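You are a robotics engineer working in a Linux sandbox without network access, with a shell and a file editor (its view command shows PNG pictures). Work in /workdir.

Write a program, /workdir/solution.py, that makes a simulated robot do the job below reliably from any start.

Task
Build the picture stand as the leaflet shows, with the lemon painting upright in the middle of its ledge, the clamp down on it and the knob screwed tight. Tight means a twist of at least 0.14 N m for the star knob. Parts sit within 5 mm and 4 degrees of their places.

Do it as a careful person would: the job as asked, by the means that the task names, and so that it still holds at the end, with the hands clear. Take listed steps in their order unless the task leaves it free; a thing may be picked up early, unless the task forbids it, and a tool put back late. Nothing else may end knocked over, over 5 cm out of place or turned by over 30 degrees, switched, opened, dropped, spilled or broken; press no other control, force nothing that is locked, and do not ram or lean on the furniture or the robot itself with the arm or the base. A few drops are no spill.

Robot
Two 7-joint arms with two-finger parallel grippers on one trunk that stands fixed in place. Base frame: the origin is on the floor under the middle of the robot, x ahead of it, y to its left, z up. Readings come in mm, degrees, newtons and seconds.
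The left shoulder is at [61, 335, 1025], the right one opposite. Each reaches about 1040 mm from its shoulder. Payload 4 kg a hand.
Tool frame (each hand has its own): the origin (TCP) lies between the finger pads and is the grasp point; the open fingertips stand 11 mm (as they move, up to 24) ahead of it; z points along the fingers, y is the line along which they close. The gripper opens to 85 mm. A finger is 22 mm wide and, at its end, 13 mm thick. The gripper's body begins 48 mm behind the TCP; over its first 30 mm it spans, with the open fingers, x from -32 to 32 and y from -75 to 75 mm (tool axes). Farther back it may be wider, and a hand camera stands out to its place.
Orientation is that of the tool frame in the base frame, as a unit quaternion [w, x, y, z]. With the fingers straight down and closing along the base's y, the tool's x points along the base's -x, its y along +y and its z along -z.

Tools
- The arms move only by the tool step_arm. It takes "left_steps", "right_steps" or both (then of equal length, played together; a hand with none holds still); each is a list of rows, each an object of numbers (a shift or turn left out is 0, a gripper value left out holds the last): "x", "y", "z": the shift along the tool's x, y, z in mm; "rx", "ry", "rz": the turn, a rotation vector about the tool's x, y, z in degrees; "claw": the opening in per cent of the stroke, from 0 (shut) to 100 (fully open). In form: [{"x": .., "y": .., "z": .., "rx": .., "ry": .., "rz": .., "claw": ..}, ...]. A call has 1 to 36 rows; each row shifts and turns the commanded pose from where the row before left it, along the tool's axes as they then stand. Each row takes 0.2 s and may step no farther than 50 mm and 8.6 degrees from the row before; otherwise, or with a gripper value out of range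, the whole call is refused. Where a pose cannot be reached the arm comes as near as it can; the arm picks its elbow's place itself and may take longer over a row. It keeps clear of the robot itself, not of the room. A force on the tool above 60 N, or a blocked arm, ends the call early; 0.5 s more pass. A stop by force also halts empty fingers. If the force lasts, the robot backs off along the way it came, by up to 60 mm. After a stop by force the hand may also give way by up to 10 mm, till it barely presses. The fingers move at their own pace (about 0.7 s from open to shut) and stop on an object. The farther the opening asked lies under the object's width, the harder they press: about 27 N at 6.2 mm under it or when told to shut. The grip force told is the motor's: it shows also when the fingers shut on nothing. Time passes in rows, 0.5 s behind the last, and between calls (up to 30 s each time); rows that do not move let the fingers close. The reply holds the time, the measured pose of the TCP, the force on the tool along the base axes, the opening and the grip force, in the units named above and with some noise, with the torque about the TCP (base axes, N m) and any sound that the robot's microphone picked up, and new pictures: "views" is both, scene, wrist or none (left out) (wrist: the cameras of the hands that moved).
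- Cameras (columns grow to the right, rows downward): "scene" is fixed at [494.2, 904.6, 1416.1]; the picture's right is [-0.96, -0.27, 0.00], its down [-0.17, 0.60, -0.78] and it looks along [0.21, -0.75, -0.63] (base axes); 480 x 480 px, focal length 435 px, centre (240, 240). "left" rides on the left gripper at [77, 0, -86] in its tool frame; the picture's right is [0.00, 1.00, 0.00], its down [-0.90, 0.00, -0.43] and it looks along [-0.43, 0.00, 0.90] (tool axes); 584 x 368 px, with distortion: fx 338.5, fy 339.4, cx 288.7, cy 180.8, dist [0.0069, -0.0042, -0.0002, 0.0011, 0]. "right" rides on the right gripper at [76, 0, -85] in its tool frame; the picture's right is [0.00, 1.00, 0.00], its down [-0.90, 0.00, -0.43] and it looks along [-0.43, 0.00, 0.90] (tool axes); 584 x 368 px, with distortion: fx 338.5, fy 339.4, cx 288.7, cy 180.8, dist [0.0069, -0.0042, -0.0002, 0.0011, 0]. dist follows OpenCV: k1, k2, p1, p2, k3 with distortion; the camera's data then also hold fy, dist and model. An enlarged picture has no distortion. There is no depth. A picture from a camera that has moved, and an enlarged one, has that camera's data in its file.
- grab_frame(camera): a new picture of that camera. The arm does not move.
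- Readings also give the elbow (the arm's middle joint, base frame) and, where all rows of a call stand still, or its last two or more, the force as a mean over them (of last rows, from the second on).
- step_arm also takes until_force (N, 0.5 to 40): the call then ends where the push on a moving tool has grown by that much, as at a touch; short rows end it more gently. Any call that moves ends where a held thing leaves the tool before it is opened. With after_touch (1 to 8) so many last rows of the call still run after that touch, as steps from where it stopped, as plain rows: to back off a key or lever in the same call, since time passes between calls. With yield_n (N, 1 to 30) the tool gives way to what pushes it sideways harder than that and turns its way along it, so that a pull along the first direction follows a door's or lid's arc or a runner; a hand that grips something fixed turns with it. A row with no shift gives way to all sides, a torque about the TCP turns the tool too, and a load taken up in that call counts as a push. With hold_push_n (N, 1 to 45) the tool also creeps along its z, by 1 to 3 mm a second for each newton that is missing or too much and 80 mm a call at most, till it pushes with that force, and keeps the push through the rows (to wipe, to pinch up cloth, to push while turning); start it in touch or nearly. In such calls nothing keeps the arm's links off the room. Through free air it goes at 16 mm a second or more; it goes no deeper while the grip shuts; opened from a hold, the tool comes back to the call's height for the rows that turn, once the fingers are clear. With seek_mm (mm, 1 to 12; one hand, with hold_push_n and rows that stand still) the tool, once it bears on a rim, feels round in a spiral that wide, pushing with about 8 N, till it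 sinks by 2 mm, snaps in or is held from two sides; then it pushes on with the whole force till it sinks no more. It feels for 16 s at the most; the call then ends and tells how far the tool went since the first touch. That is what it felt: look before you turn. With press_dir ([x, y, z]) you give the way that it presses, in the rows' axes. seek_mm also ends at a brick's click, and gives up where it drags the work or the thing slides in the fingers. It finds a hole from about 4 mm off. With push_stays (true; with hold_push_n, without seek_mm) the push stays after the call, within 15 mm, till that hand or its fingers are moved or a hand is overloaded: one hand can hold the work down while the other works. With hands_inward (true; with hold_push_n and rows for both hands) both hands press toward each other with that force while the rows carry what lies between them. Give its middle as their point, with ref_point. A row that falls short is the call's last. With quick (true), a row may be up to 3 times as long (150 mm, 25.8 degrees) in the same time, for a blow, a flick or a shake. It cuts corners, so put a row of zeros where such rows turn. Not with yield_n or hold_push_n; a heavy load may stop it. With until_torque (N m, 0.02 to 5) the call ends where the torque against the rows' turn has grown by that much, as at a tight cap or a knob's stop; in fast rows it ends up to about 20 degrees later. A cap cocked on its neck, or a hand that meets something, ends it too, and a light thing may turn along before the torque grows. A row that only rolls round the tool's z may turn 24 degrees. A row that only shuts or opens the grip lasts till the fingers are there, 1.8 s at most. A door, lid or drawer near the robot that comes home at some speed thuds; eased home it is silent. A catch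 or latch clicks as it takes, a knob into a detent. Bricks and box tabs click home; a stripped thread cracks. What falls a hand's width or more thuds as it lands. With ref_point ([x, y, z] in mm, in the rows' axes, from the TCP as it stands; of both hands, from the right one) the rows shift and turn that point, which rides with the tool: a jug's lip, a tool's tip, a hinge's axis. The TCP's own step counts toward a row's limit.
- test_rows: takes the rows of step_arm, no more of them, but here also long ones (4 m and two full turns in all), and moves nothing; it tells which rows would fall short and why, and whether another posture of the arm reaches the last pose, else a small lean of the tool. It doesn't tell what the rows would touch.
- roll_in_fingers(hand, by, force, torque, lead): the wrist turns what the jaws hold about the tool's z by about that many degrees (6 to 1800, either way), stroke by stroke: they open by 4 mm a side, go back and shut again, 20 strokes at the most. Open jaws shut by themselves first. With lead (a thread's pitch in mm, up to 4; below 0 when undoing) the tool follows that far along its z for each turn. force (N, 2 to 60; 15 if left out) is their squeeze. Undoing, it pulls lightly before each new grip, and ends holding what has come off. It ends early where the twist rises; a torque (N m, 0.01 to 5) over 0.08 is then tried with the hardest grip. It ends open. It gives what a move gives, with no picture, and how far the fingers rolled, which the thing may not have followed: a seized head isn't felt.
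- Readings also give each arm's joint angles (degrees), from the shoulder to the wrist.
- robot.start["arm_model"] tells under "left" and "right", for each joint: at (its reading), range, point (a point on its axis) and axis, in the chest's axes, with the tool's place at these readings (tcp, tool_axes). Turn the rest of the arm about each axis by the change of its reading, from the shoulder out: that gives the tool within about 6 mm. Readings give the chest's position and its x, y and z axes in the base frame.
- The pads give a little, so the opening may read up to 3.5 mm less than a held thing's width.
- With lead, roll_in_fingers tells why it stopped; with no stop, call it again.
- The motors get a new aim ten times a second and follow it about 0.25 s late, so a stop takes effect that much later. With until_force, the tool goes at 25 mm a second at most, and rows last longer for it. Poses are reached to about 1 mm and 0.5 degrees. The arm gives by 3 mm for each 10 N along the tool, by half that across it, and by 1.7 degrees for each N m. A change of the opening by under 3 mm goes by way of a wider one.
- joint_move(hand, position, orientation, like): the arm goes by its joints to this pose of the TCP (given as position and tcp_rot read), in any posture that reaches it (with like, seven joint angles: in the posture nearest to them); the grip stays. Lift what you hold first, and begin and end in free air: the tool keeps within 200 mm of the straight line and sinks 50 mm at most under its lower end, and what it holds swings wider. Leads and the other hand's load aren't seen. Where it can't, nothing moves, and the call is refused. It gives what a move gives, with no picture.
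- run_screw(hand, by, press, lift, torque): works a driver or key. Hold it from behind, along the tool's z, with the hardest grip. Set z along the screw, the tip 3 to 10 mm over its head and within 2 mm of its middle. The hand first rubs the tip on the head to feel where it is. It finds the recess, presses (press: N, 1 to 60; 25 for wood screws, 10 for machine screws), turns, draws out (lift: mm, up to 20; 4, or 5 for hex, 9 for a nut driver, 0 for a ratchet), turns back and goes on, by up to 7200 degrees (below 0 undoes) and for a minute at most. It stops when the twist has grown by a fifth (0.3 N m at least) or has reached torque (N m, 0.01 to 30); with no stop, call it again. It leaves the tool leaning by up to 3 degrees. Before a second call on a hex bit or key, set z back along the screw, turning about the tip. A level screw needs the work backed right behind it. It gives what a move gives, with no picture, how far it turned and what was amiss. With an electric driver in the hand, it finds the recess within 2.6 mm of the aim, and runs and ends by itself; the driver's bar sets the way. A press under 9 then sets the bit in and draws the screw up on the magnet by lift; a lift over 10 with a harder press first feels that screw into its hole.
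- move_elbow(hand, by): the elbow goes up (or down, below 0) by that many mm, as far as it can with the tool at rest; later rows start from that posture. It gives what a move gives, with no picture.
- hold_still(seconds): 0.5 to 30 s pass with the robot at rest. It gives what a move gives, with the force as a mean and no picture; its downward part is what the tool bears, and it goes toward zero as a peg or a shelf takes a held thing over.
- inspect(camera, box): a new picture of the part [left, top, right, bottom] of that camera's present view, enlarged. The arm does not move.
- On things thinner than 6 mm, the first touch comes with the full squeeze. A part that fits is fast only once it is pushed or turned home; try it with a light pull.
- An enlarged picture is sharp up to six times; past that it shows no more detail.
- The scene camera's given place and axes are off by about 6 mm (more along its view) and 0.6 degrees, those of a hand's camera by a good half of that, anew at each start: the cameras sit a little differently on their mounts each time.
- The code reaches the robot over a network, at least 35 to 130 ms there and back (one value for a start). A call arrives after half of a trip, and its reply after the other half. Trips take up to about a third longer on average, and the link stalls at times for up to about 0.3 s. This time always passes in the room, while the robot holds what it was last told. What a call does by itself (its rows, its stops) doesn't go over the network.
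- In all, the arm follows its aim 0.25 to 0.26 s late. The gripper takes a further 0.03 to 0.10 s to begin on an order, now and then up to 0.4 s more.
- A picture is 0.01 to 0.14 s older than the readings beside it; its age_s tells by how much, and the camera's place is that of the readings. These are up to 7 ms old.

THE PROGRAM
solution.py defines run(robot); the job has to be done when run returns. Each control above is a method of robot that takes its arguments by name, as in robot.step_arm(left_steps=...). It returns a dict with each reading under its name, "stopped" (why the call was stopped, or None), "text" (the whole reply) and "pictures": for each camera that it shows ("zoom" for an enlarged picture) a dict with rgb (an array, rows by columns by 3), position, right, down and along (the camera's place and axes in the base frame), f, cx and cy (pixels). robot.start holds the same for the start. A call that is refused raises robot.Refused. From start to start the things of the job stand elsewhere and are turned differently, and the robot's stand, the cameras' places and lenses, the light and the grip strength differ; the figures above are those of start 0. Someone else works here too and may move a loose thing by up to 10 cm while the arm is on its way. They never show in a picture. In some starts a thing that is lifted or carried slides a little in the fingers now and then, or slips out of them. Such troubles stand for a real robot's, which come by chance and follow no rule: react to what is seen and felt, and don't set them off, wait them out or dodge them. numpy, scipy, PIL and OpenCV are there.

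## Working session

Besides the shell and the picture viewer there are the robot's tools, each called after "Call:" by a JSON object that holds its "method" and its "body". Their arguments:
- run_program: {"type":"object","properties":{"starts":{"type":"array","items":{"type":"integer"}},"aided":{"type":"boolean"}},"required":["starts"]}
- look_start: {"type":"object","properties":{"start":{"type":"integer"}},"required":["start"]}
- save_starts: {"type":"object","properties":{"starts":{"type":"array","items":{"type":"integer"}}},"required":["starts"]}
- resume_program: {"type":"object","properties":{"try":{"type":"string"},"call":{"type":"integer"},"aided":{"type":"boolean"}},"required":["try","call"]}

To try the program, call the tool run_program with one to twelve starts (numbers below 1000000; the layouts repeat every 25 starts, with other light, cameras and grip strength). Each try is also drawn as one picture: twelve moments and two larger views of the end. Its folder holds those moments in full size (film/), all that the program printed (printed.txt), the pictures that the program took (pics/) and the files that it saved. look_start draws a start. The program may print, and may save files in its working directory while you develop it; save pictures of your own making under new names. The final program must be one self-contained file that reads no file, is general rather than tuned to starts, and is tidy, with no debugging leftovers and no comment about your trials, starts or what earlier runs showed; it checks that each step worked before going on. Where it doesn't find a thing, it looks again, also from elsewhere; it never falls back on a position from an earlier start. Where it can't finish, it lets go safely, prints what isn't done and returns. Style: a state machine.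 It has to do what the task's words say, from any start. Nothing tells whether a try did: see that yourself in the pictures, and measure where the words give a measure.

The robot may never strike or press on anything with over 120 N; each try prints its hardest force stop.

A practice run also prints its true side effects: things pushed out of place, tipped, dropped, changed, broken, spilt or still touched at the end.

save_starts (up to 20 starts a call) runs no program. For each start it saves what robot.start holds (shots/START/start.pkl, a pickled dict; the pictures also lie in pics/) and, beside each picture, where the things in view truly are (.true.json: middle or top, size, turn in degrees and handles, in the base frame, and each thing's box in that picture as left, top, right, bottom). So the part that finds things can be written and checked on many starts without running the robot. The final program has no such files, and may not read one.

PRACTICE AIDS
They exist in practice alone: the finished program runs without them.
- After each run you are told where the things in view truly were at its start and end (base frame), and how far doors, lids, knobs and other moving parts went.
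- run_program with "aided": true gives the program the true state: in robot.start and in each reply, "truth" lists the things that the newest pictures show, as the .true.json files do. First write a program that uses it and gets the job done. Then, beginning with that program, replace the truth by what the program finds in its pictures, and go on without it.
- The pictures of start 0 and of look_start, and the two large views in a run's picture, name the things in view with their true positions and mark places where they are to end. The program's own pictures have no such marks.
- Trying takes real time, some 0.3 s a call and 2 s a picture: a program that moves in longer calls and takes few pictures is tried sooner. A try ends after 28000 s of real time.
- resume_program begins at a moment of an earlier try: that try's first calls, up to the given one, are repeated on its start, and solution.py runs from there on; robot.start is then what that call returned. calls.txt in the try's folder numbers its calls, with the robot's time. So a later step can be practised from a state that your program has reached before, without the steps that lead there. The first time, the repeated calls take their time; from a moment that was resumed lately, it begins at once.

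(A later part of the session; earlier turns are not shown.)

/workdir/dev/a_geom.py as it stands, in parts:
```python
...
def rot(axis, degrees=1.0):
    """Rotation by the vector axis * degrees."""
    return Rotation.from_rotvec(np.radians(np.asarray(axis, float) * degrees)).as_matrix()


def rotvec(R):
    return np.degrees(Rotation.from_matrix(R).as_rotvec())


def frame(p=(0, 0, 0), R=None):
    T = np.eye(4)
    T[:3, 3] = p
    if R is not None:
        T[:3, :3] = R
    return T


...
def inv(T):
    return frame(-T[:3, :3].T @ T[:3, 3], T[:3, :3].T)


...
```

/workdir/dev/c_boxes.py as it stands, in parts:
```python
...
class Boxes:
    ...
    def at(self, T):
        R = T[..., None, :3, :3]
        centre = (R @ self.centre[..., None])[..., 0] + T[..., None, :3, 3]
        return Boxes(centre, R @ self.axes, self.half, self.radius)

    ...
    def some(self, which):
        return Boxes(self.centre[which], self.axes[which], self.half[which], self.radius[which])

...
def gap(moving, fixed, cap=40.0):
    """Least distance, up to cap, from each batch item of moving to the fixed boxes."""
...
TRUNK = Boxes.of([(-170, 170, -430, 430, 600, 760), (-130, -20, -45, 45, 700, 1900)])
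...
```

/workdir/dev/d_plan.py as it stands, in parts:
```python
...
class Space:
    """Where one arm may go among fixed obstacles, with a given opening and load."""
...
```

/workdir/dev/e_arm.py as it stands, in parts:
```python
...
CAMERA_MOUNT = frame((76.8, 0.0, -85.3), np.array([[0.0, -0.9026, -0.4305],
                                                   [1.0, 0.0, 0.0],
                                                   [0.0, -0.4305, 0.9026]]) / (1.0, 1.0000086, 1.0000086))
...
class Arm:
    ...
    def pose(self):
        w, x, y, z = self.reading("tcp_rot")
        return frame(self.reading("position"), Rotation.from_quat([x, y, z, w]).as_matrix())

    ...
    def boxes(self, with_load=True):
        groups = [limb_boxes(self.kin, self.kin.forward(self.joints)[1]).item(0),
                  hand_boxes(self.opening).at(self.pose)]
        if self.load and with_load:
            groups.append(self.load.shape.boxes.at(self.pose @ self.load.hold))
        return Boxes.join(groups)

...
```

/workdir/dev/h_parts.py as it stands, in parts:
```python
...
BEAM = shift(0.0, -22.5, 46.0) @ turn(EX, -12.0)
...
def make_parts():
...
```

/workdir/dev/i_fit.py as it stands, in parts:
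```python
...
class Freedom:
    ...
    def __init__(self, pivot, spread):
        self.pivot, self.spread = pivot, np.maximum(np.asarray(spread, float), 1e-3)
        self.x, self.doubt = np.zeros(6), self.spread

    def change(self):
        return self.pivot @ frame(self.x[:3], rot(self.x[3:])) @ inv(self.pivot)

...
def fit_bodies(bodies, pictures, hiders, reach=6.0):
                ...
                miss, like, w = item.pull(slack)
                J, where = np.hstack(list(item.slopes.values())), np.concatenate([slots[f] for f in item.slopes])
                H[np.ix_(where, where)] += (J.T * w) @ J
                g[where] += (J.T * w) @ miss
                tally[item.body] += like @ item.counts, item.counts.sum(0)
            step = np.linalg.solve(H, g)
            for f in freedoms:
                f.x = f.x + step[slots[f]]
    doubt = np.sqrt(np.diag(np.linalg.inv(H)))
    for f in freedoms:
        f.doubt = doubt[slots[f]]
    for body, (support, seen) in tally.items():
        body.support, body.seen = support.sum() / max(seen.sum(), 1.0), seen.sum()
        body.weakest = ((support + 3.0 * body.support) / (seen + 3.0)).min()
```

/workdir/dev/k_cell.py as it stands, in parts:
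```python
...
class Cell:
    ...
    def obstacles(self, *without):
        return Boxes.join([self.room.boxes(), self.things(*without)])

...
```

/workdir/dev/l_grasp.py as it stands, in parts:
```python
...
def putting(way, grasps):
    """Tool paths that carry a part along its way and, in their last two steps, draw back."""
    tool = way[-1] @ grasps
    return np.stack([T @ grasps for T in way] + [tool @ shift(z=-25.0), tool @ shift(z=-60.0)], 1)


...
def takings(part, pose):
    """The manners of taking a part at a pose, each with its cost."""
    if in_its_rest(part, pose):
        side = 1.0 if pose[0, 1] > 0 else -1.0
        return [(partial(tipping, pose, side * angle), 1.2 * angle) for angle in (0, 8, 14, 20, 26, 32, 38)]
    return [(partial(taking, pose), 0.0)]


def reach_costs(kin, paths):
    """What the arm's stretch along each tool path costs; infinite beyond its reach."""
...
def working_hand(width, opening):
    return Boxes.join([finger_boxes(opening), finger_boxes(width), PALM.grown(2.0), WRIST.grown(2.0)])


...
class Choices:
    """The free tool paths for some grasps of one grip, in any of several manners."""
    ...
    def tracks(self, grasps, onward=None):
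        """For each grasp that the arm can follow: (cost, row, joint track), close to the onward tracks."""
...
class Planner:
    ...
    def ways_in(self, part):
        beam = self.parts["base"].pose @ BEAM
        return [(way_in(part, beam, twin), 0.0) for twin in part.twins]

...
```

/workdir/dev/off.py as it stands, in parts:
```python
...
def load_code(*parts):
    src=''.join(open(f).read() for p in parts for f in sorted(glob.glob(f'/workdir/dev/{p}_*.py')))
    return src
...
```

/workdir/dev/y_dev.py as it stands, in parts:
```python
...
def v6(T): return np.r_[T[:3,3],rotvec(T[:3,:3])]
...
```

```bash
cd /workdir; ls runs/013_start1 | tr '\n' ' '; echo; cat /tmp/t10.py; echo ------; cat /tmp/t11.py; echo -----; cat tab.py | head -30; python3 tab.py; cat runs/013_start10/printed.txt | tail -40
```

```text
calls.txt film film.png m108_0.jpg m115_0.jpg m115_1.jpg m115_2.jpg m119_0.jpg m119_1.jpg m119_2.jpg m125_0.jpg m125_1.jpg m125_2.jpg m131_0.jpg m131_1.jpg m149_0.jpg m155_0.jpg m155_1.jpg m155_2.jpg m162_0.jpg m162_1.jpg m162_2.jpg m169_0.jpg m169_1.jpg m169_2.jpg m175_0.jpg m175_1.jpg m175_2.jpg m181_0.jpg m181_1.jpg m70_0.jpg m76_0.jpg m76_1.jpg m76_2.jpg m80_0.jpg m80_1.jpg m80_2.jpg m86_0.jpg m86_1.jpg m86_2.jpg m92_0.jpg m92_1.jpg pics printed.txt s_choose_move_131.pkl s_choose_move_181.pkl s_choose_move_32.pkl s_choose_move_57.pkl s_choose_move_92.pkl s_choose_site_32.pkl s_insert_105.pkl s_insert_145.pkl s_insert_66.pkl s_search_32.pkl s_search_57.pkl s_set_down_195.pkl s_set_down_41.pkl s_survey_0.pkl s_take_131.pkl s_take_181.pkl s_take_32.pkl s_take_57.pkl s_take_92.pkl solution.py 
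exec(open('/workdir/dev/off.py').read()); exec(load_code(*'abcdefghijkl'))
np.set_printoptions(precision=1,suppress=True,linewidth=190)
from collections import Counter
s=int(sys.argv[1]); name=sys.argv[2]; bx=float(sys.argv[3]); yaw=float(sys.argv[4])
c=known(s); P=c.parts; pl=Planner(c)
P['base'].pose=frame((bx,P['mast'].pose[1,3]-185,740),rot(EZ,yaw)); beam=P['base'].pose@BEAM
for n in ['mast','right post','left post','ledge','rail','painting','clamp','knob']:
    if n==name: break
    P[n].pose=beam@P[n].seat
p=P[name]
def desc(grip,gs): return dict(Counter(tuple(int(v) for v in np.round(grip.poses[g][:3,2]*10))+(int(np.sign(np.round(grip.poses[g][2,0],2))),) for g in gs))
for arm in c.arms:
    sp=Space(arm.kin,c.obstacles(p),TRUNK)
    for grip in p.grips:
        al=np.arange(len(grip.cost))
        take=Choices(sp,grip,takings(p,p.pose),al,grip.width+14); put=Choices(sp,grip,[(partial(putting,w),0) for w,_ in pl.ways_in(p)],al,grip.width+14)
        both=np.intersect1d(take.grasp,put.grasp)
        print(arm.name,grip.width,len(al),'\n take',desc(grip,set(take.grasp)),'\n put',desc(grip,set(put.grasp)),'\n both',desc(grip,both))
        if len(both): print(' tracks put',desc(grip,put.tracks(both)),'take',desc(grip,take.tracks(both)))
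------
exec(open('/workdir/dev/off.py').read()); exec(load_code(*'abcdefghijkl'))
np.set_printoptions(precision=0,suppress=True,linewidth=190)
for s in map(int,sys.argv[1:]):
    c=known(s); P=c.parts; pl=Planner(c); t=time.time()
    site,awk=pl.choose_site(); out=[f'{time.time()-t:.0f}s']
    def relay(p):
        q=pl.relay(p,site)
        if q is None: out.append(f'[{p.name} NO RELAY]'); return False
        p.pose=q.way[-1]; out.append(f'[{p.name}->{q.arm.name[0]}{q.cost:.0f} {p.pose[:2,3]}]'); return True
    for p in awk: relay(p)
    q=pl.move(P['base'],P['base'].pose,[(way_down(site),0)]); out.append('base '+('----' if q is None else f'{q.arm.name[0]}{q.cost:.0f}'))
    P['base'].pose=site
    for n in ORDER:
        p=P[n]
        for k in range(3):
            q=pl.fitting(p,p.pose)
            if q or not relay(p): break
        out.append(f'{n[:5]} '+('----' if q is None else f'{q.arm.name[0]}{q.cost:.0f}'))
        p.pose=site@BEAM@p.seat; p.fitted=True
    print('==',s,site[:2,3],round(heading(site)),*out,round(time.time()-t),flush=True)
-----
import json,glob,pickle,numpy as np
for s in range(12):
    T={}
    for c in ['scene','left','right']:
        for t in json.load(open(f'shots/{s}/pics/000_{c}.true.json'))['things']:
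            T[(t['name'],tuple(t['centre']))]=t
    st=pickle.load(open(f'shots/{s}/start.pkl','rb'))
    print('---',s,st['chest position'],st['left_position'],st['right_position'],st['pictures']['scene']['position'])
    print('; '.join(f"{t['name'].split()[-1]} {[int(x) for x in t['centre']]} {t['yaw']:.0f}" + (f" t{t['tilt']}" if t['tilt'] not in (0,90) else '') for t in sorted(T.values(),key=lambda t:t['name'])))
    if s<3: print([(t['name'],t['size']) for t in T.values()])
--- 0 [0.2, -0.0, 1024.8] [439.5, 135.3, 1105.4] [429.0, -165.3, 1073.9] [ 494.2  904.6 1416.1]
clamp [712, -145, 769] 10; ledge [595, -270, 758] -88; block [695, -295, 749] -90; painting [870, -208, 826] -115; mast [672, 232, 747] -92; post [661, 292, 748] -95; post [606, 347, 748] -92; base [713, 56, 766] -11; knob [601, -101, 761] 94; rail [642, 502, 749] -27
[('stand base', [272.0, 205.0, 52.0]), ('long mast', [28.0, 14.0, 290.0]), ('side post', [20.0, 16.0, 181.0]), ('side post', [20.0, 16.0, 181.0]), ('canvas ledge', [220.0, 61.0, 36.0]), ('top rail', [220.0, 28.0, 18.0]), ('lemon painting', [200.0, 17.0, 160.0]), ('canvas clamp', [50.0, 62.0, 59.0]), ('star knob', [27.0, 30.0, 43.0]), ('knob block', [60.0, 60.0, 19.0])]
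--- 1 [-0.1, 0.1, 1024.8] [444.1, 118.7, 1037.8] [477.7, -259.3, 1007.9] [ 348.2  820.2 1471. ]
clamp [695, -134, 769] -34; ledge [596, -228, 758] -84; block [695, -245, 749] -90; painting [828, -186, 826] -87; mast [695, 286, 747] -85; rest [828, -186, 751] -87; post [640, 341, 748] -88; post [637, 435, 748] -101; base [690, 91, 766] -26; knob [713, -346, 761] 102; rail [638, 534, 749] -4
[('stand base', [272.0, 205.0, 52.0]), ('long mast', [28.0, 14.0, 290.0]), ('side post', [20.0, 16.0, 181.0]), ('side post', [20.0, 16.0, 181.0]), ('canvas ledge', [220.0, 61.0, 36.0]), ('top rail', [220.0, 28.0, 18.0]), ('lemon painting', [200.0, 17.0, 160.0]), ('canvas clamp', [50.0, 62.0, 59.0]), ('star knob', [27.0, 30.0, 43.0]), ('knob block', [60.0, 60.0, 19.0]), ('painting rest', [120.0, 70.0, 22.0])]
--- 2 [-0.0, -0.2, 1024.8] [522.4, 149.5, 1035.5] [433.3, -153.0, 1071.7] [  76.8  955.4 1671.8]
clamp [903, -125, 769] -107; ledge [545, -230, 758] 91; block [695, -245, 749] -90; painting [795, -235, 826] -88; mast [671, 261, 747] -92; post [708, 357, 748] -88; post [629, 416, 748] -86; base [672, 65, 766] 166; knob [685, -161, 761] -3; rail [653, 488, 749] -3
[('stand base', [272.0, 205.0, 52.0]), ('long mast', [28.0, 14.0, 290.0]), ('side post', [20.0, 16.0, 181.0]), ('side post', [20.0, 16.0, 181.0]), ('canvas ledge', [220.0, 61.0, 36.0]), ('top rail', [220.0, 28.0, 18.0]), ('lemon painting', [200.0, 17.0, 160.0]), ('canvas clamp', [50.0, 62.0, 59.0]), ('star knob', [27.0, 30.0, 43.0]), ('knob block', [60.0, 60.0, 19.0])]
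--- 3 [0.0, 0.2, 1024.8] [373.4, 47.0, 1032.7] [427.0, -336.5, 1073.3] [ 334.2  399.6 1708.3]
clamp [724, -273, 769] -95; ledge [607, -433, 758] 99; painting [952, -272, 826] -85; mast [702, 117, 747] -82; post [660, 188, 748] -96; post [662, 245, 748] -97; base [693, -74, 766] -167; knob [575, -243, 761] -48; rail [808, 357, 749] 154
--- 4 [0.1, 0.1, 1024.9] [514.0, 176.1, 1040.4] [502.9, -205.1, 1022.2] [ 379.6  849.8 1562.7]
clamp [708, -125, 769] -50; ledge [581, -263, 758] -94; block [695, -245, 749] -90; painting [880, -168, 826] -92; mast [649, 295, 747] -93; post [592, 350, 748] -94; post [638, 396, 748] -91; base [636, 96, 766] -99; knob [621, -104, 761] 137; rail [680, 544, 749] -71
--- 5 [0.0, 0.1, 1024.6] [517.3, 167.1, 1040.6] [417.4, -193.5, 1089.4] [ 134.4  927.7 1655.8]
clamp [822, -14, 769] -82; ledge [575, -283, 758] 91; painting [907, -229, 826] -57; mast [676, 203, 747] -90; post [670, 248, 748] -89; post [663, 293, 748] -90; base [657, 0, 766] -90; knob [523, -64, 761] 6; rail [712, 391, 749] -154
--- 6 [-0.0, 0.1, 1024.6] [438.0, 140.3, 1089.7] [488.6, -237.9, 1002.7] [-175.  1129.6 1967.7]
clamp [743, -130, 769] -154; ledge [627, -272, 758] -97; block [745, -245, 749] -90; painting [897, -216, 826] -78; mast [711, 275, 747] -97; post [670, 354, 748] -87; post [703, 394, 748] -90; base [738, 118, 766] 0; knob [723, -349, 761] 115; rail [708, 488, 749] -24
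--- 7 [-0.1, -0.1, 1024.6] [431.4, 159.2, 1082.4] [438.7, -137.4, 1045.6] [ 396.2  934.6 1472.3]
clamp [675, -68, 769] 164; ledge [572, -116, 758] -90; block [695, -195, 749] -90; painting [840, -158, 826] -123; mast [719, 322, 747] -95; post [662, 382, 748] -92; post [736, 471, 748] -122; base [727, 139, 766] -175; knob [727, -292, 761] 158; rail [808, 595, 749] 6
--- 8 [0.0, 0.0, 1024.8] [419.4, 188.2, 1092.9] [422.5, -181.6, 1083.3] [ 450.5  593.  1688.4]
clamp [635, -382, 769] -116; ledge [533, -236, 758] 94; block [695, -295, 749] -90; painting [894, -154, 826] -103; mast [672, 244, 747] -91; post [615, 306, 748] -92; post [620, 380, 748] -89; base [661, 98, 766] -178; knob [619, -176, 761] 124; rail [698, 492, 749] 179
--- 9 [0.1, -0.1, 1024.8] [489.9, 235.3, 1029.4] [494.6, -225.6, 1018.4] [ 568.7  946.9 1464.9]
clamp [779, -335, 769] 171; ledge [598, -170, 758] 93; block [745, -245, 749] -90; painting [883, -190, 826] -59; mast [731, 273, 747] -89; post [674, 339, 748] -104; post [662, 412, 748] -92; base [732, 110, 766] 9; knob [722, -127, 761] -115; rail [720, 538, 749] -48
--- 10 [-0.2, 0.0, 1024.9] [498.9, 215.4, 1023.4] [429.8, -163.6, 1083.1] [ 258.6  774.5 1501.5]
clamp [806, 63, 769] 39; ledge [573, -278, 758] -79; block [695, -295, 749] -90; painting [811, -231, 826] -85; mast [690, 250, 747] -90; post [646, 303, 748] -96; post [640, 353, 748] -88; base [628, 52, 766] -92; knob [588, -129, 761] 154; rail [641, 487, 749] -136
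--- 11 [-0.2, -0.1, 1024.8] [531.6, 112.2, 1025.0] [505.7, -370.9, 1012.1] [ 109.8 1287.7 1955.9]
clamp [813, -440, 769] -46; ledge [573, -370, 758] 111; block [695, -395, 749] -90; painting [841, -236, 826] -82; mast [664, 112, 747] -99; rest [841, -236, 751] -82; post [729, 207, 748] -87; post [672, 287, 748] -65; base [649, -91, 766] -92; knob [688, -313, 761] 151; rail [700, 379, 749] -2
[0] t=0 cpu=4 survey
table -0.17914246291228775 0.2916261699135091 [ 3.96  0.79  1.16  0.08  0.12  0.24  2.85 -2.57  1.6  -0.14 -0.31  0.15 -0.  ]
    base [0.8]
    painting [0.86]
    ledge [0.85]
    mast [0.84, 0.76]
    rail [0.88]
    right post [0.79, 0.78, 0.62, 0.66, 0.64]
    left post [0.78, 0.64]
    clamp [0.71]
    knob [0.69]
    block [0.71]
[33] t=72 cpu=32 search
[33] t=72 cpu=32 choose_site
site [628.  52.] -92 278 []
site [630.  55.] -90 307 []
site [612.  55.] -90 306 []
site [625.  55.] -83 299 []
site [645.  55.] -87 301 []
site [618.  51.] -97 323 []
[33] t=72 cpu=69 choose_move
[33] t=72 cpu=69 take mast left cost 37 w 28 grasp [  0. -18. 100.] [0. 1. 0.] fits
    confirm mast 405 0.94 0.91 [-0.19  0.    0.82  0.    0.03 -0.  ]
   [39 step_arm] STOP stopped in row 12 (left hand): the force on the tool changed by as much as was asked; the commanded pose now lies on the row's line, as far along as the tool got
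Traceback (most recent call last):
  File "solution.py", line 2338, in run
    b.work(getattr(b,name))
    ~~~~~~^^^^^^^^^^^^^^^^^
  File "solution.py", line 2226, in work
    state = state()
  File "solution.py", line 2261, in take
    self.hands.take(self.plan)
    ~~~~~~~~~~~~~~~^^^^^^^^^^^
  File "solution.py", line 2071, in take
    raise Trouble(f"the fingers met something on their way to the {part.name}")
<run_path>.Trouble: the fingers met something on their way to the mast
```

```bash
cd /workdir; tail -70 runs/013_start1/calls.txt | cut -c1-200; ls runs/013_start1/film
```

```text
126 267.5 s step_arm
127 269.6 s step_arm
128 271.0 s step_arm
129 272.3 s hold_still
130 272.4 s grab_frame
131 272.4 s grab_frame
132 274.9 s step_arm
133 277.0 s joint_move
134 280.1 s joint_move
135 283.3 s joint_move
136 284.7 s hold_still
137 284.7 s grab_frame
138 286.1 s step_arm
139 287.4 s step_arm
140 288.6 s step_arm
141 289.8 s step_arm
142 293.1 s step_arm
143 294.3 s step_arm
144 296.6 s step_arm
145 298.2 s step_arm
146 302.4 s joint_move
147 303.7 s joint_move
148 305.1 s hold_still
149 305.1 s grab_frame
150 310.0 s joint_move
151 313.3 s joint_move
152 314.7 s hold_still
153 314.7 s grab_frame
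154 314.8 s grab_frame
155 314.9 s inspect
156 316.6 s step_arm
157 317.8 s step_arm
158 318.9 s step_arm
159 320.1 s step_arm
160 320.1 s grab_frame
161 320.2 s grab_frame
162 320.3 s inspect
163 322.0 s step_arm
164 324.6 s step_arm
165 326.1 s step_arm
166 327.2 s step_arm
167 327.2 s grab_frame
168 327.3 s grab_frame
169 327.4 s inspect
170 329.0 s step_arm
171 334.4 s step_arm
172 335.8 s hold_still
173 335.8 s grab_frame
174 335.9 s grab_frame
175 335.9 s inspect
176 337.4 s step_arm
177 339.6 s step_arm
178 341.0 s step_arm
179 342.3 s hold_still
180 342.3 s grab_frame
181 342.4 s grab_frame
182 363.0 s joint_move
183 364.2 s step_arm
184 368.7 s joint_move
185 370.9 s joint_move
186 373.2 s joint_move
187 376.9 s joint_move
188 383.6 s joint_move
189 384.9 s hold_still
190 384.9 s grab_frame
191 386.4 s step_arm
192 389.8 s step_arm
193 391.4 s step_arm
194 393.8 s step_arm
195 395.3 s step_arm
00_0s.png
01_20s.png
02_49s.png
03_67s.png
04_115s.png
05_142s.png
06_170s.png
07_204s.png
08_242s.png
09_286s.png
10_336s.png
11_395s.png
```

View /workdir/runs/013_start1/film.png

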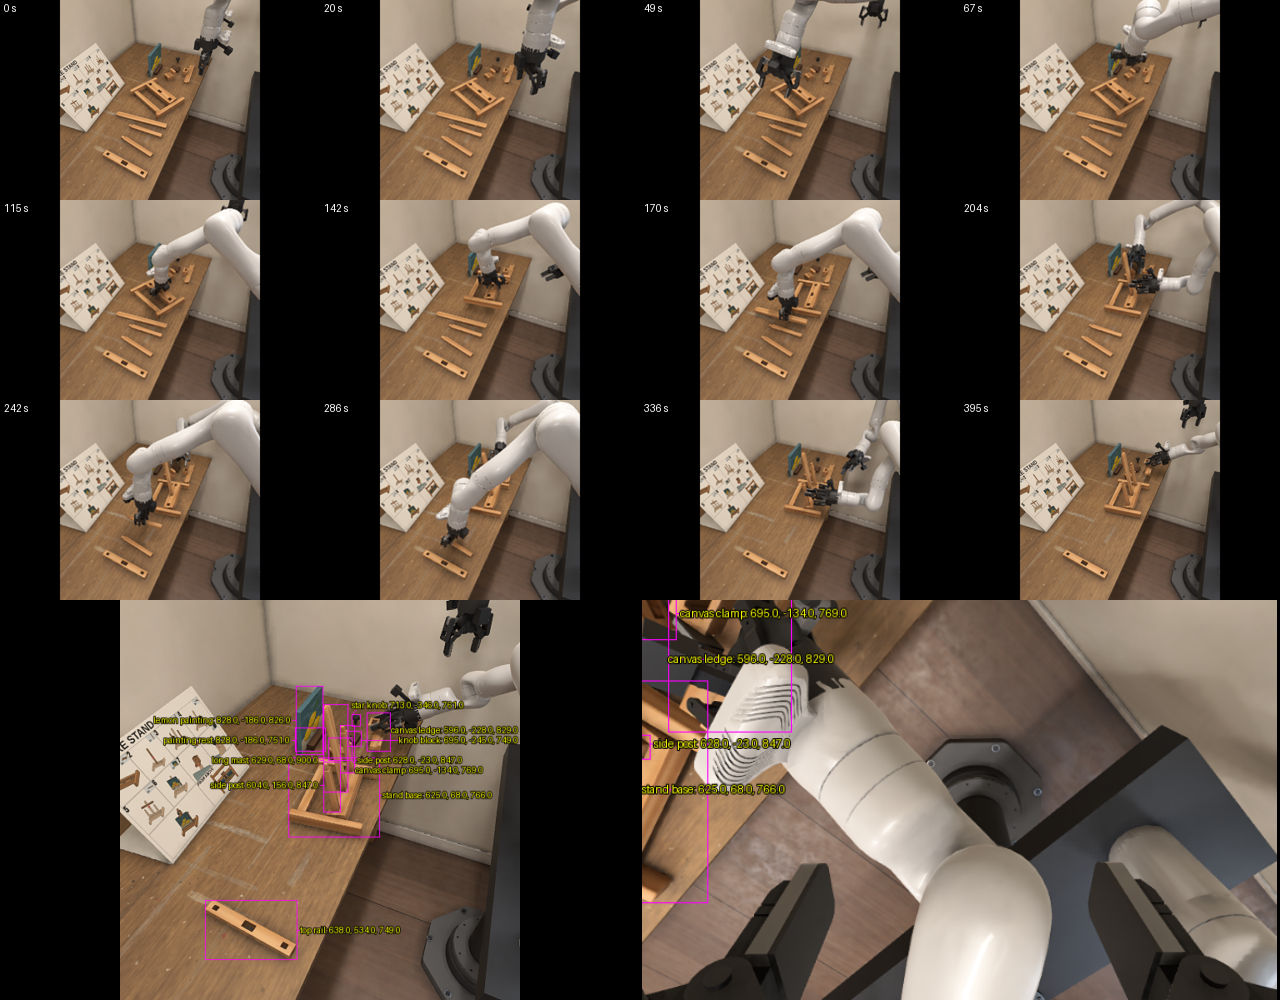

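```bash
cd /workdir; cat > /tmp/st.py <<'E'
# load a pickled state offline
exec(open('/workdir/dev/off.py').read()); exec(load_code(*'abcdefghijklmnop')); exec(open('/workdir/dev/y_dev.py').read())
import pickle
class U(pickle.Unpickler):
    def find_class(s,m,n):
        if n in globals() and not m.startswith(('numpy','scipy','builtins','functools')): return globals()[n]
        return super().find_class(m,n)
def state(path):
    (b,name),n=U(open(path,'rb')).load(); fresh=make_parts()
    for k,q in b.parts.items():
        for a in ('grips','shape','rests','layings','twins','lookalikes','seat','entry'): setattr(q,a,getattr(fresh[k],a))
    return b
from collections import Counter
def desc(grip,gs): return dict(Counter(tuple(int(v) for v in np.round(grip.poses[g][:3,2]*10))+(int(np.sign(np.round(grip.poses[g][2,0],2))),) for g in gs))
def why(b,name):
    c=b.cell; pl=b.planner; p=b.parts[name]
    for arm in c.arms:
        sp=Space(arm.kin,c.obstacles(p),TRUNK)
        for grip in p.grips:
            al=np.arange(len(grip.cost))
            take=Choices(sp,grip,takings(p,p.pose),al,grip.width+14); put=Choices(sp,grip,[(partial(putting,w),0) for w,_ in pl.ways_in(p)],al,grip.width+14)
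            both=np.intersect1d(take.grasp,put.grasp)
            print(arm.name,grip.width,len(al),'\n take',desc(grip,set(take.grasp)),'\n put',desc(grip,set(put.grasp)),'\n both',desc(grip,both))
            if len(both): print(' tracks put',desc(grip,put.tracks(both)),'take',desc(grip,take.tracks(both)))
E
cat > /tmp/a.py <<'E'
exec(open('/tmp/st.py').read())
b=state('/workdir/runs/013_start1/s_choose_move_181.pkl')
for n,p in b.parts.items(): print(n,v6(p.pose))
why(b,'ledge')
E
export OPENBLAS_NUM_THREADS=1; python3 /tmp/a.py
```

```text
base [624.83  67.64 740.     0.     0.   -82.71]
mast [594.16  64.93 760.26 -10.92   8.78 -81.95]
right post [607.51 -25.51 760.21 -10.99   9.46 -82.44]
left post [585.16 153.65 757.43 -10.21   8.85 -83.46]
ledge [ 609.47 -226.39  740.     -0.      0.    -84.27]
rail [637.69 534.41 740.     0.     0.   175.54]
painting [ 828.71 -185.37  746.      0.     -0.    -86.54]
clamp [ 681.79 -153.09  756.4   -87.14   26.48  -26.48]
knob [ 712.46 -345.7   740.     -0.      0.     10.69]
rest [ 828.71 -185.37  740.      0.     -0.    -86.54]
block [ 695.01 -244.57  740.      0.     -0.     -0.12]
left 52.0 608 
 take {(0, 5, -9, 1): 15, (0, 5, -9, -1): 15, (0, 7, -7, 1): 18, (0, 7, -7, -1): 18, (0, 9, -5, 1): 15} 
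 put {(0, 10, -3, 1): 3, (0, 10, -3, -1): 3} 
 both {}
left 34.8 1014 
 take {(3, 0, -10, 1): 3, (3, 0, -10, -1): 3, (0, 0, -10, 0): 8} 
 put {} 
 both {}
left 21.0 624 
 take {} 
 put {} 
 both {}
right 52.0 608 
 take {(0, -3, -10, -1): 21, (0, -3, -10, 1): 21, (0, 0, -10, 0): 42, (0, 3, -10, 1): 19, (0, 3, -10, -1): 19, (0, 5, -9, 1): 15, (0, 5, -9, -1): 15, (0, 7, -7, 1): 15, (0, 7, -7, -1): 15} 
 put {(0, 10, -3, 1): 3, (0, 10, -3, -1): 3} 
 both {}
right 34.8 1014 
 take {(-3, 0, -10, 1): 6, (0, 0, -10, 0): 24, (-3, 0, -10, -1): 6, (3, 0, -10, -1): 6, (3, 0, -10, 1): 6} 
 put {} 
 both {}
right 21.0 624 
 take {} 
 put {} 
 both {}
```

```bash
cd /workdir; cat > /tmp/a.py <<'E'
exec(open('/tmp/st.py').read())
b=state('/workdir/runs/013_start1/s_choose_move_181.pkl')
c=b.cell;p=b.parts['ledge'];grip=p.grips[0];pl=b.planner
way=pl.ways_in(p)[0][0]
gs=[g for g in range(len(grip.poses)) if abs(grip.poses[g][2,2]+0.5)<0.05 and grip.poses[g][1,2]>0.8]
paths=putting(way,grip.poses[gs]); hand=working_hand(52,66)
for a in c.arms: print(reach_costs(a.kin,paths))
for n,q in b.parts.items():
    if q is p: continue
    r=np.array([gap(hand.at(paths[:,k]),q.boxes(),8.0) for k in range(paths.shape[1])])
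    if r.min()<8: print(n,r.min(0),r.argmin(0))
print(grip.poses[gs][:,:3,3])
for a in c.arms:
    wrist = paths[..., :3, 3] - a.kin.hand * paths[..., :3, 2]
    print((np.linalg.norm(wrist - a.kin.shoulder, axis=-1) / (a.kin.upper + a.kin.fore))[0],a.kin.hand,a.kin.upper,a.kin.fore,a.kin.shoulder)
E
export OPENBLAS_NUM_THREADS=1; python3 /tmp/a.py
```

```text
[0. 0. 0. 0. 0. 0. 0. 0. 0. 0. 0. 0. 0. 0. 0. 0. 0. 0. 0. 0. 0. 0. 0. 0. 0. 0. 0. 0. 0. 0.]
[0. 0. 0. 0. 0. 0. 0. 0. 0. 0. 0. 0. 0. 0. 0. 0. 0. 0. 0. 0. 0. 0. 0. 0. 0. 0. 0. 0. 0. 0.]
base [8.   8.   8.   8.   8.   8.   8.   8.   7.97 8.   8.   7.97 8.   8.   8.   8.   8.   8.   8.   8.   7.97 8.   8.   7.97 8.   8.   8.   8.   8.   8.  ] [0 0 0 0 0 0 0 0 9 0 0 9 0 0 0 0 0 0 0 0 9 0 0 9 0 0 0 0 0 0]
mast [ 1.61  0.31 -0.99  1.61  0.31 -0.99 -0.2  -1.5  -2.8  -0.2  -1.5  -2.8  -0.18 -1.48 -2.78 -0.18 -1.48 -2.78 -1.99 -3.29 -4.59 -1.99 -3.29 -4.59 -1.97 -3.27 -4.57 -1.97 -3.27 -4.57] [9 9 9 9 9 9 9 9 9 9 9 9 9 9 9 9 9 9 9 9 9 9 9 9 9 9 9 9 9 9]
[[  0.   -21.05  37.69]
 [  0.   -16.72  35.19]
 [  0.   -12.39  32.69]
 [  0.   -21.05  37.69]
 [  0.   -16.72  35.19]
 [  0.   -12.39  32.69]
 [  0.   -15.05  32.69]
 [  0.   -10.72  30.19]
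 [  0.    -6.39  27.69]
 [  0.   -15.05  32.69]
 [  0.   -10.72  30.19]
 [  0.    -6.39  27.69]
 [  0.   -15.05  37.69]
 [  0.   -10.72  35.19]
 [  0.    -6.39  32.69]
 [  0.   -15.05  37.69]
 [  0.   -10.72  35.19]
 [  0.    -6.39  32.69]
 [  0.    -9.05  32.69]
 [  0.    -4.72  30.19]
 [  0.    -0.39  27.69]
 [  0.    -9.05  32.69]
 [  0.    -4.72  30.19]
 [  0.    -0.39  27.69]
 [  0.    -9.05  37.69]
 [  0.    -4.72  35.19]
 [  0.    -0.39  32.69]
 [  0.    -9.05  37.69]
 [  0.    -4.72  35.19]
 [  0.    -0.39  32.69]]
[0.75 0.72 0.69 0.67 0.65 0.63 0.61 0.6  0.58 0.58 0.56 0.54] 309.50000086310433 420.80121319206046 314.3471251075898 [  59.9  330.1 1024.8]
[0.81 0.79 0.76 0.74 0.72 0.7  0.68 0.66 0.65 0.64 0.63 0.6 ] 309.50006892291685 420.76072786107966 314.3827159758225 [  59.9 -329.9 1024.8]
```

```bash
cd /workdir; cat >> /tmp/a.py <<'E'
H=hand.at(paths[0,9]); m=b.parts['mast'].boxes()
for i in range(len(H.half)): print(i,gap(H.some([i]).at(np.eye(4)[None]),m,30.0),hand.centre[i],hand.half[i])
print(v6(inv(b.parts['base'].pose@BEAM)@paths[0,9]),v6(inv(b.parts['base'].pose@BEAM)@b.parts['mast'].pose))
E
export OPENBLAS_NUM_THREADS=1; python3 /tmp/a.py | tail -22
```

```text
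 [  0.    -0.39  32.69]]
[0.75 0.72 0.69 0.67 0.65 0.63 0.61 0.6  0.58 0.58 0.56 0.54] 309.50000086310433 420.80121319206046 314.3471251075898 [  59.9  330.1 1024.8]
[0.81 0.79 0.76 0.74 0.72 0.7  0.68 0.66 0.65 0.64 0.63 0.6 ] 309.50006892291685 420.76072786107966 314.3827159758225 [  59.9 -329.9 1024.8]
0 [21.14] [ 0.  39.5 -1.8] [11.   6.5 19. ]
1 [21.6] [  0.   48.5 -30.3] [15.  15.5 10.5]
2 [30.] [  0.  67. -46.] [20.  9. 14.]
3 [16.45] [  0.  -39.5  -1.8] [11.   6.5 19. ]
4 [16.42] [  0.  -48.5 -30.3] [15.  15.5 10.5]
5 [30.] [  0. -67. -46.] [20.  9. 14.]
6 [14.12] [ 0.   32.5   1.38] [11.   6.5 19. ]
7 [14.56] [  0.    41.5  -27.12] [15.  15.5 10.5]
8 [30.] [  0.  67. -46.] [20.  9. 14.]
9 [9.47] [  0.   -32.5    1.38] [11.   6.5 19. ]
10 [9.43] [  0.   -41.5  -27.12] [15.  15.5 10.5]
11 [30.] [  0. -67. -46.] [20.  9. 14.]
12 [8.21] [  0.   0. -74.] [20. 76. 18.]
13 [5.61] [  0.   0. -53.] [20. 40.  7.]
14 [21.71] [ -43.    0. -100.] [13. 18. 20.]
15 [2.85] [  79.    0. -101.] [21. 17. 21.]
16 [21.06] [  56.     0.  -153.5] [26.  50.  13.5]
17 [1.61] [   0.    0. -181.] [12. 12. 59.]
[ -0.   -21.05  37.69 -90.73 -90.73 -52.38] [ -1.21  -2.73 -26.89  -0.83  -0.61   0.32]
```

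```bash
cd /workdir; cat > /tmp/a.py <<'E'
exec(open('/tmp/st.py').read())
b=state('/workdir/runs/013_start1/s_choose_move_181.pkl')
for n,p in b.parts.items(): R=p.pose[:3,:3]; print(n,np.abs(R@R.T-np.eye(3)).max())
print(rotvec(CAMERA_MOUNT[:3,:3]), np.abs(CAMERA_MOUNT[:3,:3]@CAMERA_MOUNT[:3,:3].T-np.eye(3)).max(), np.degrees(np.arcsin(0.4305)))
E
python3 /tmp/a.py; python3 - <<'E'
import json
d=json.load(open('/workdir/start0/pics/000_left.png.json' if 0 else '/workdir/start0/pics/000_left.json'));print(d)
E
```

```text
base 1.5543122344752192e-15
mast 0.9113819715134621
right post 0.009926290538594396
left post 1.8246104307784172e-05
ledge 4.440892098500626e-16
rail 8.881784197001252e-16
painting 1.1102230246251565e-16
clamp 5.551115123125783e-16
knob 2.220446049250313e-16
rest 1.1102230246251565e-16
block 1.1102230246251565e-16
[-20.   -20.    88.38] 1.9007069063103899e-07 25.49929558078532
{'position': [362.3, 135.7, 1190.6], 'right': [0.0003, 1.0, -0.0003], 'down': [0.9026, -0.0001, 0.4305], 'along': [0.4305, -0.0004, -0.9026], 'f': 338.5, 'cx': 288.7, 'cy': 180.8, 'fy': 339.4, 'dist': [0.0069, -0.0042, -0.0002, 0.0011, 0], 'model': 'radial', 'age_s': 0.039}
```

```bash
cd /workdir; python3 - <<'E'
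import pickle
s=pickle.load(open('shots/1/start.pkl','rb')); print(s['arm_model']['left']['range'],s['arm_model']['left']['axis'][-1]); print([k for k in s])
E
python3 - <<'E'
import re
p='/workdir/dev/i_fit.py'; s=open(p).read()
s=s.replace("return self.pivot @ frame(self.x[:3], rot(self.x[3:])) @ inv(self.pivot)","return self.pivot @ frame(self.x[:3], rot(self.x[3:])) @ self.back")
s=s.replace("        self.x, self.doubt = np.zeros(6), self.spread\n","        self.back, self.x = np.linalg.inv(pivot), np.zeros(6)\n")
s=s.replace("""    doubt = np.sqrt(np.diag(np.linalg.inv(H)))
    for f in freedoms:
        f.doubt = doubt[slots[f]]
""","")
open(p,'w').write(s)
E
grep -n doubt dev/*.py; ls /workdir /workdir/runs; ls /workdir/start0 /workdir/runs/013_start10
```

```text
[[-175.0, 175.0], [-126.0, 126.0], [-175.0, 175.0], [2.0, 145.0], [-175.0, 175.0], [-117.0, 117.0], [-175.0, 175.0]] [-0.0001, 0.0, -1.0]
['stopped', 'text', 't', 'left_position', 'left_tcp_rot', 'left_ft_force', 'left_ft_torque', 'left_finger_gap', 'left_gripper_force', 'left_joint angles', 'left_elbow', 'right_position', 'right_tcp_rot', 'right_ft_force', 'right_ft_torque', 'right_finger_gap', 'right_gripper_force', 'right_joint angles', 'right_elbow', 'chest position', 'chest axes', 'pictures', 'arm_model']
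/workdir:
build.sh
dev
mont.py
pics
runs
shots
solution.py
start0
tab.py

/workdir/runs:
002_start0
003_start0
004_start0
005_start0
006_start0
007_start0
008_start3
008_start7
009_start0
009_start1
009_start10
009_start11
009_start2
009_start3
009_start4
009_start5
009_start6
009_start7
009_start8
009_start9
010_start4
011_start4
012_start4
013_start1
013_start10
/workdir/runs/013_start10:
calls.txt
film
film.png
pics
printed.txt
s_choose_move_33.pkl
s_choose_site_33.pkl
s_search_33.pkl
s_survey_0.pkl
s_take_33.pkl
solution.py

/workdir/start0:
pics
```

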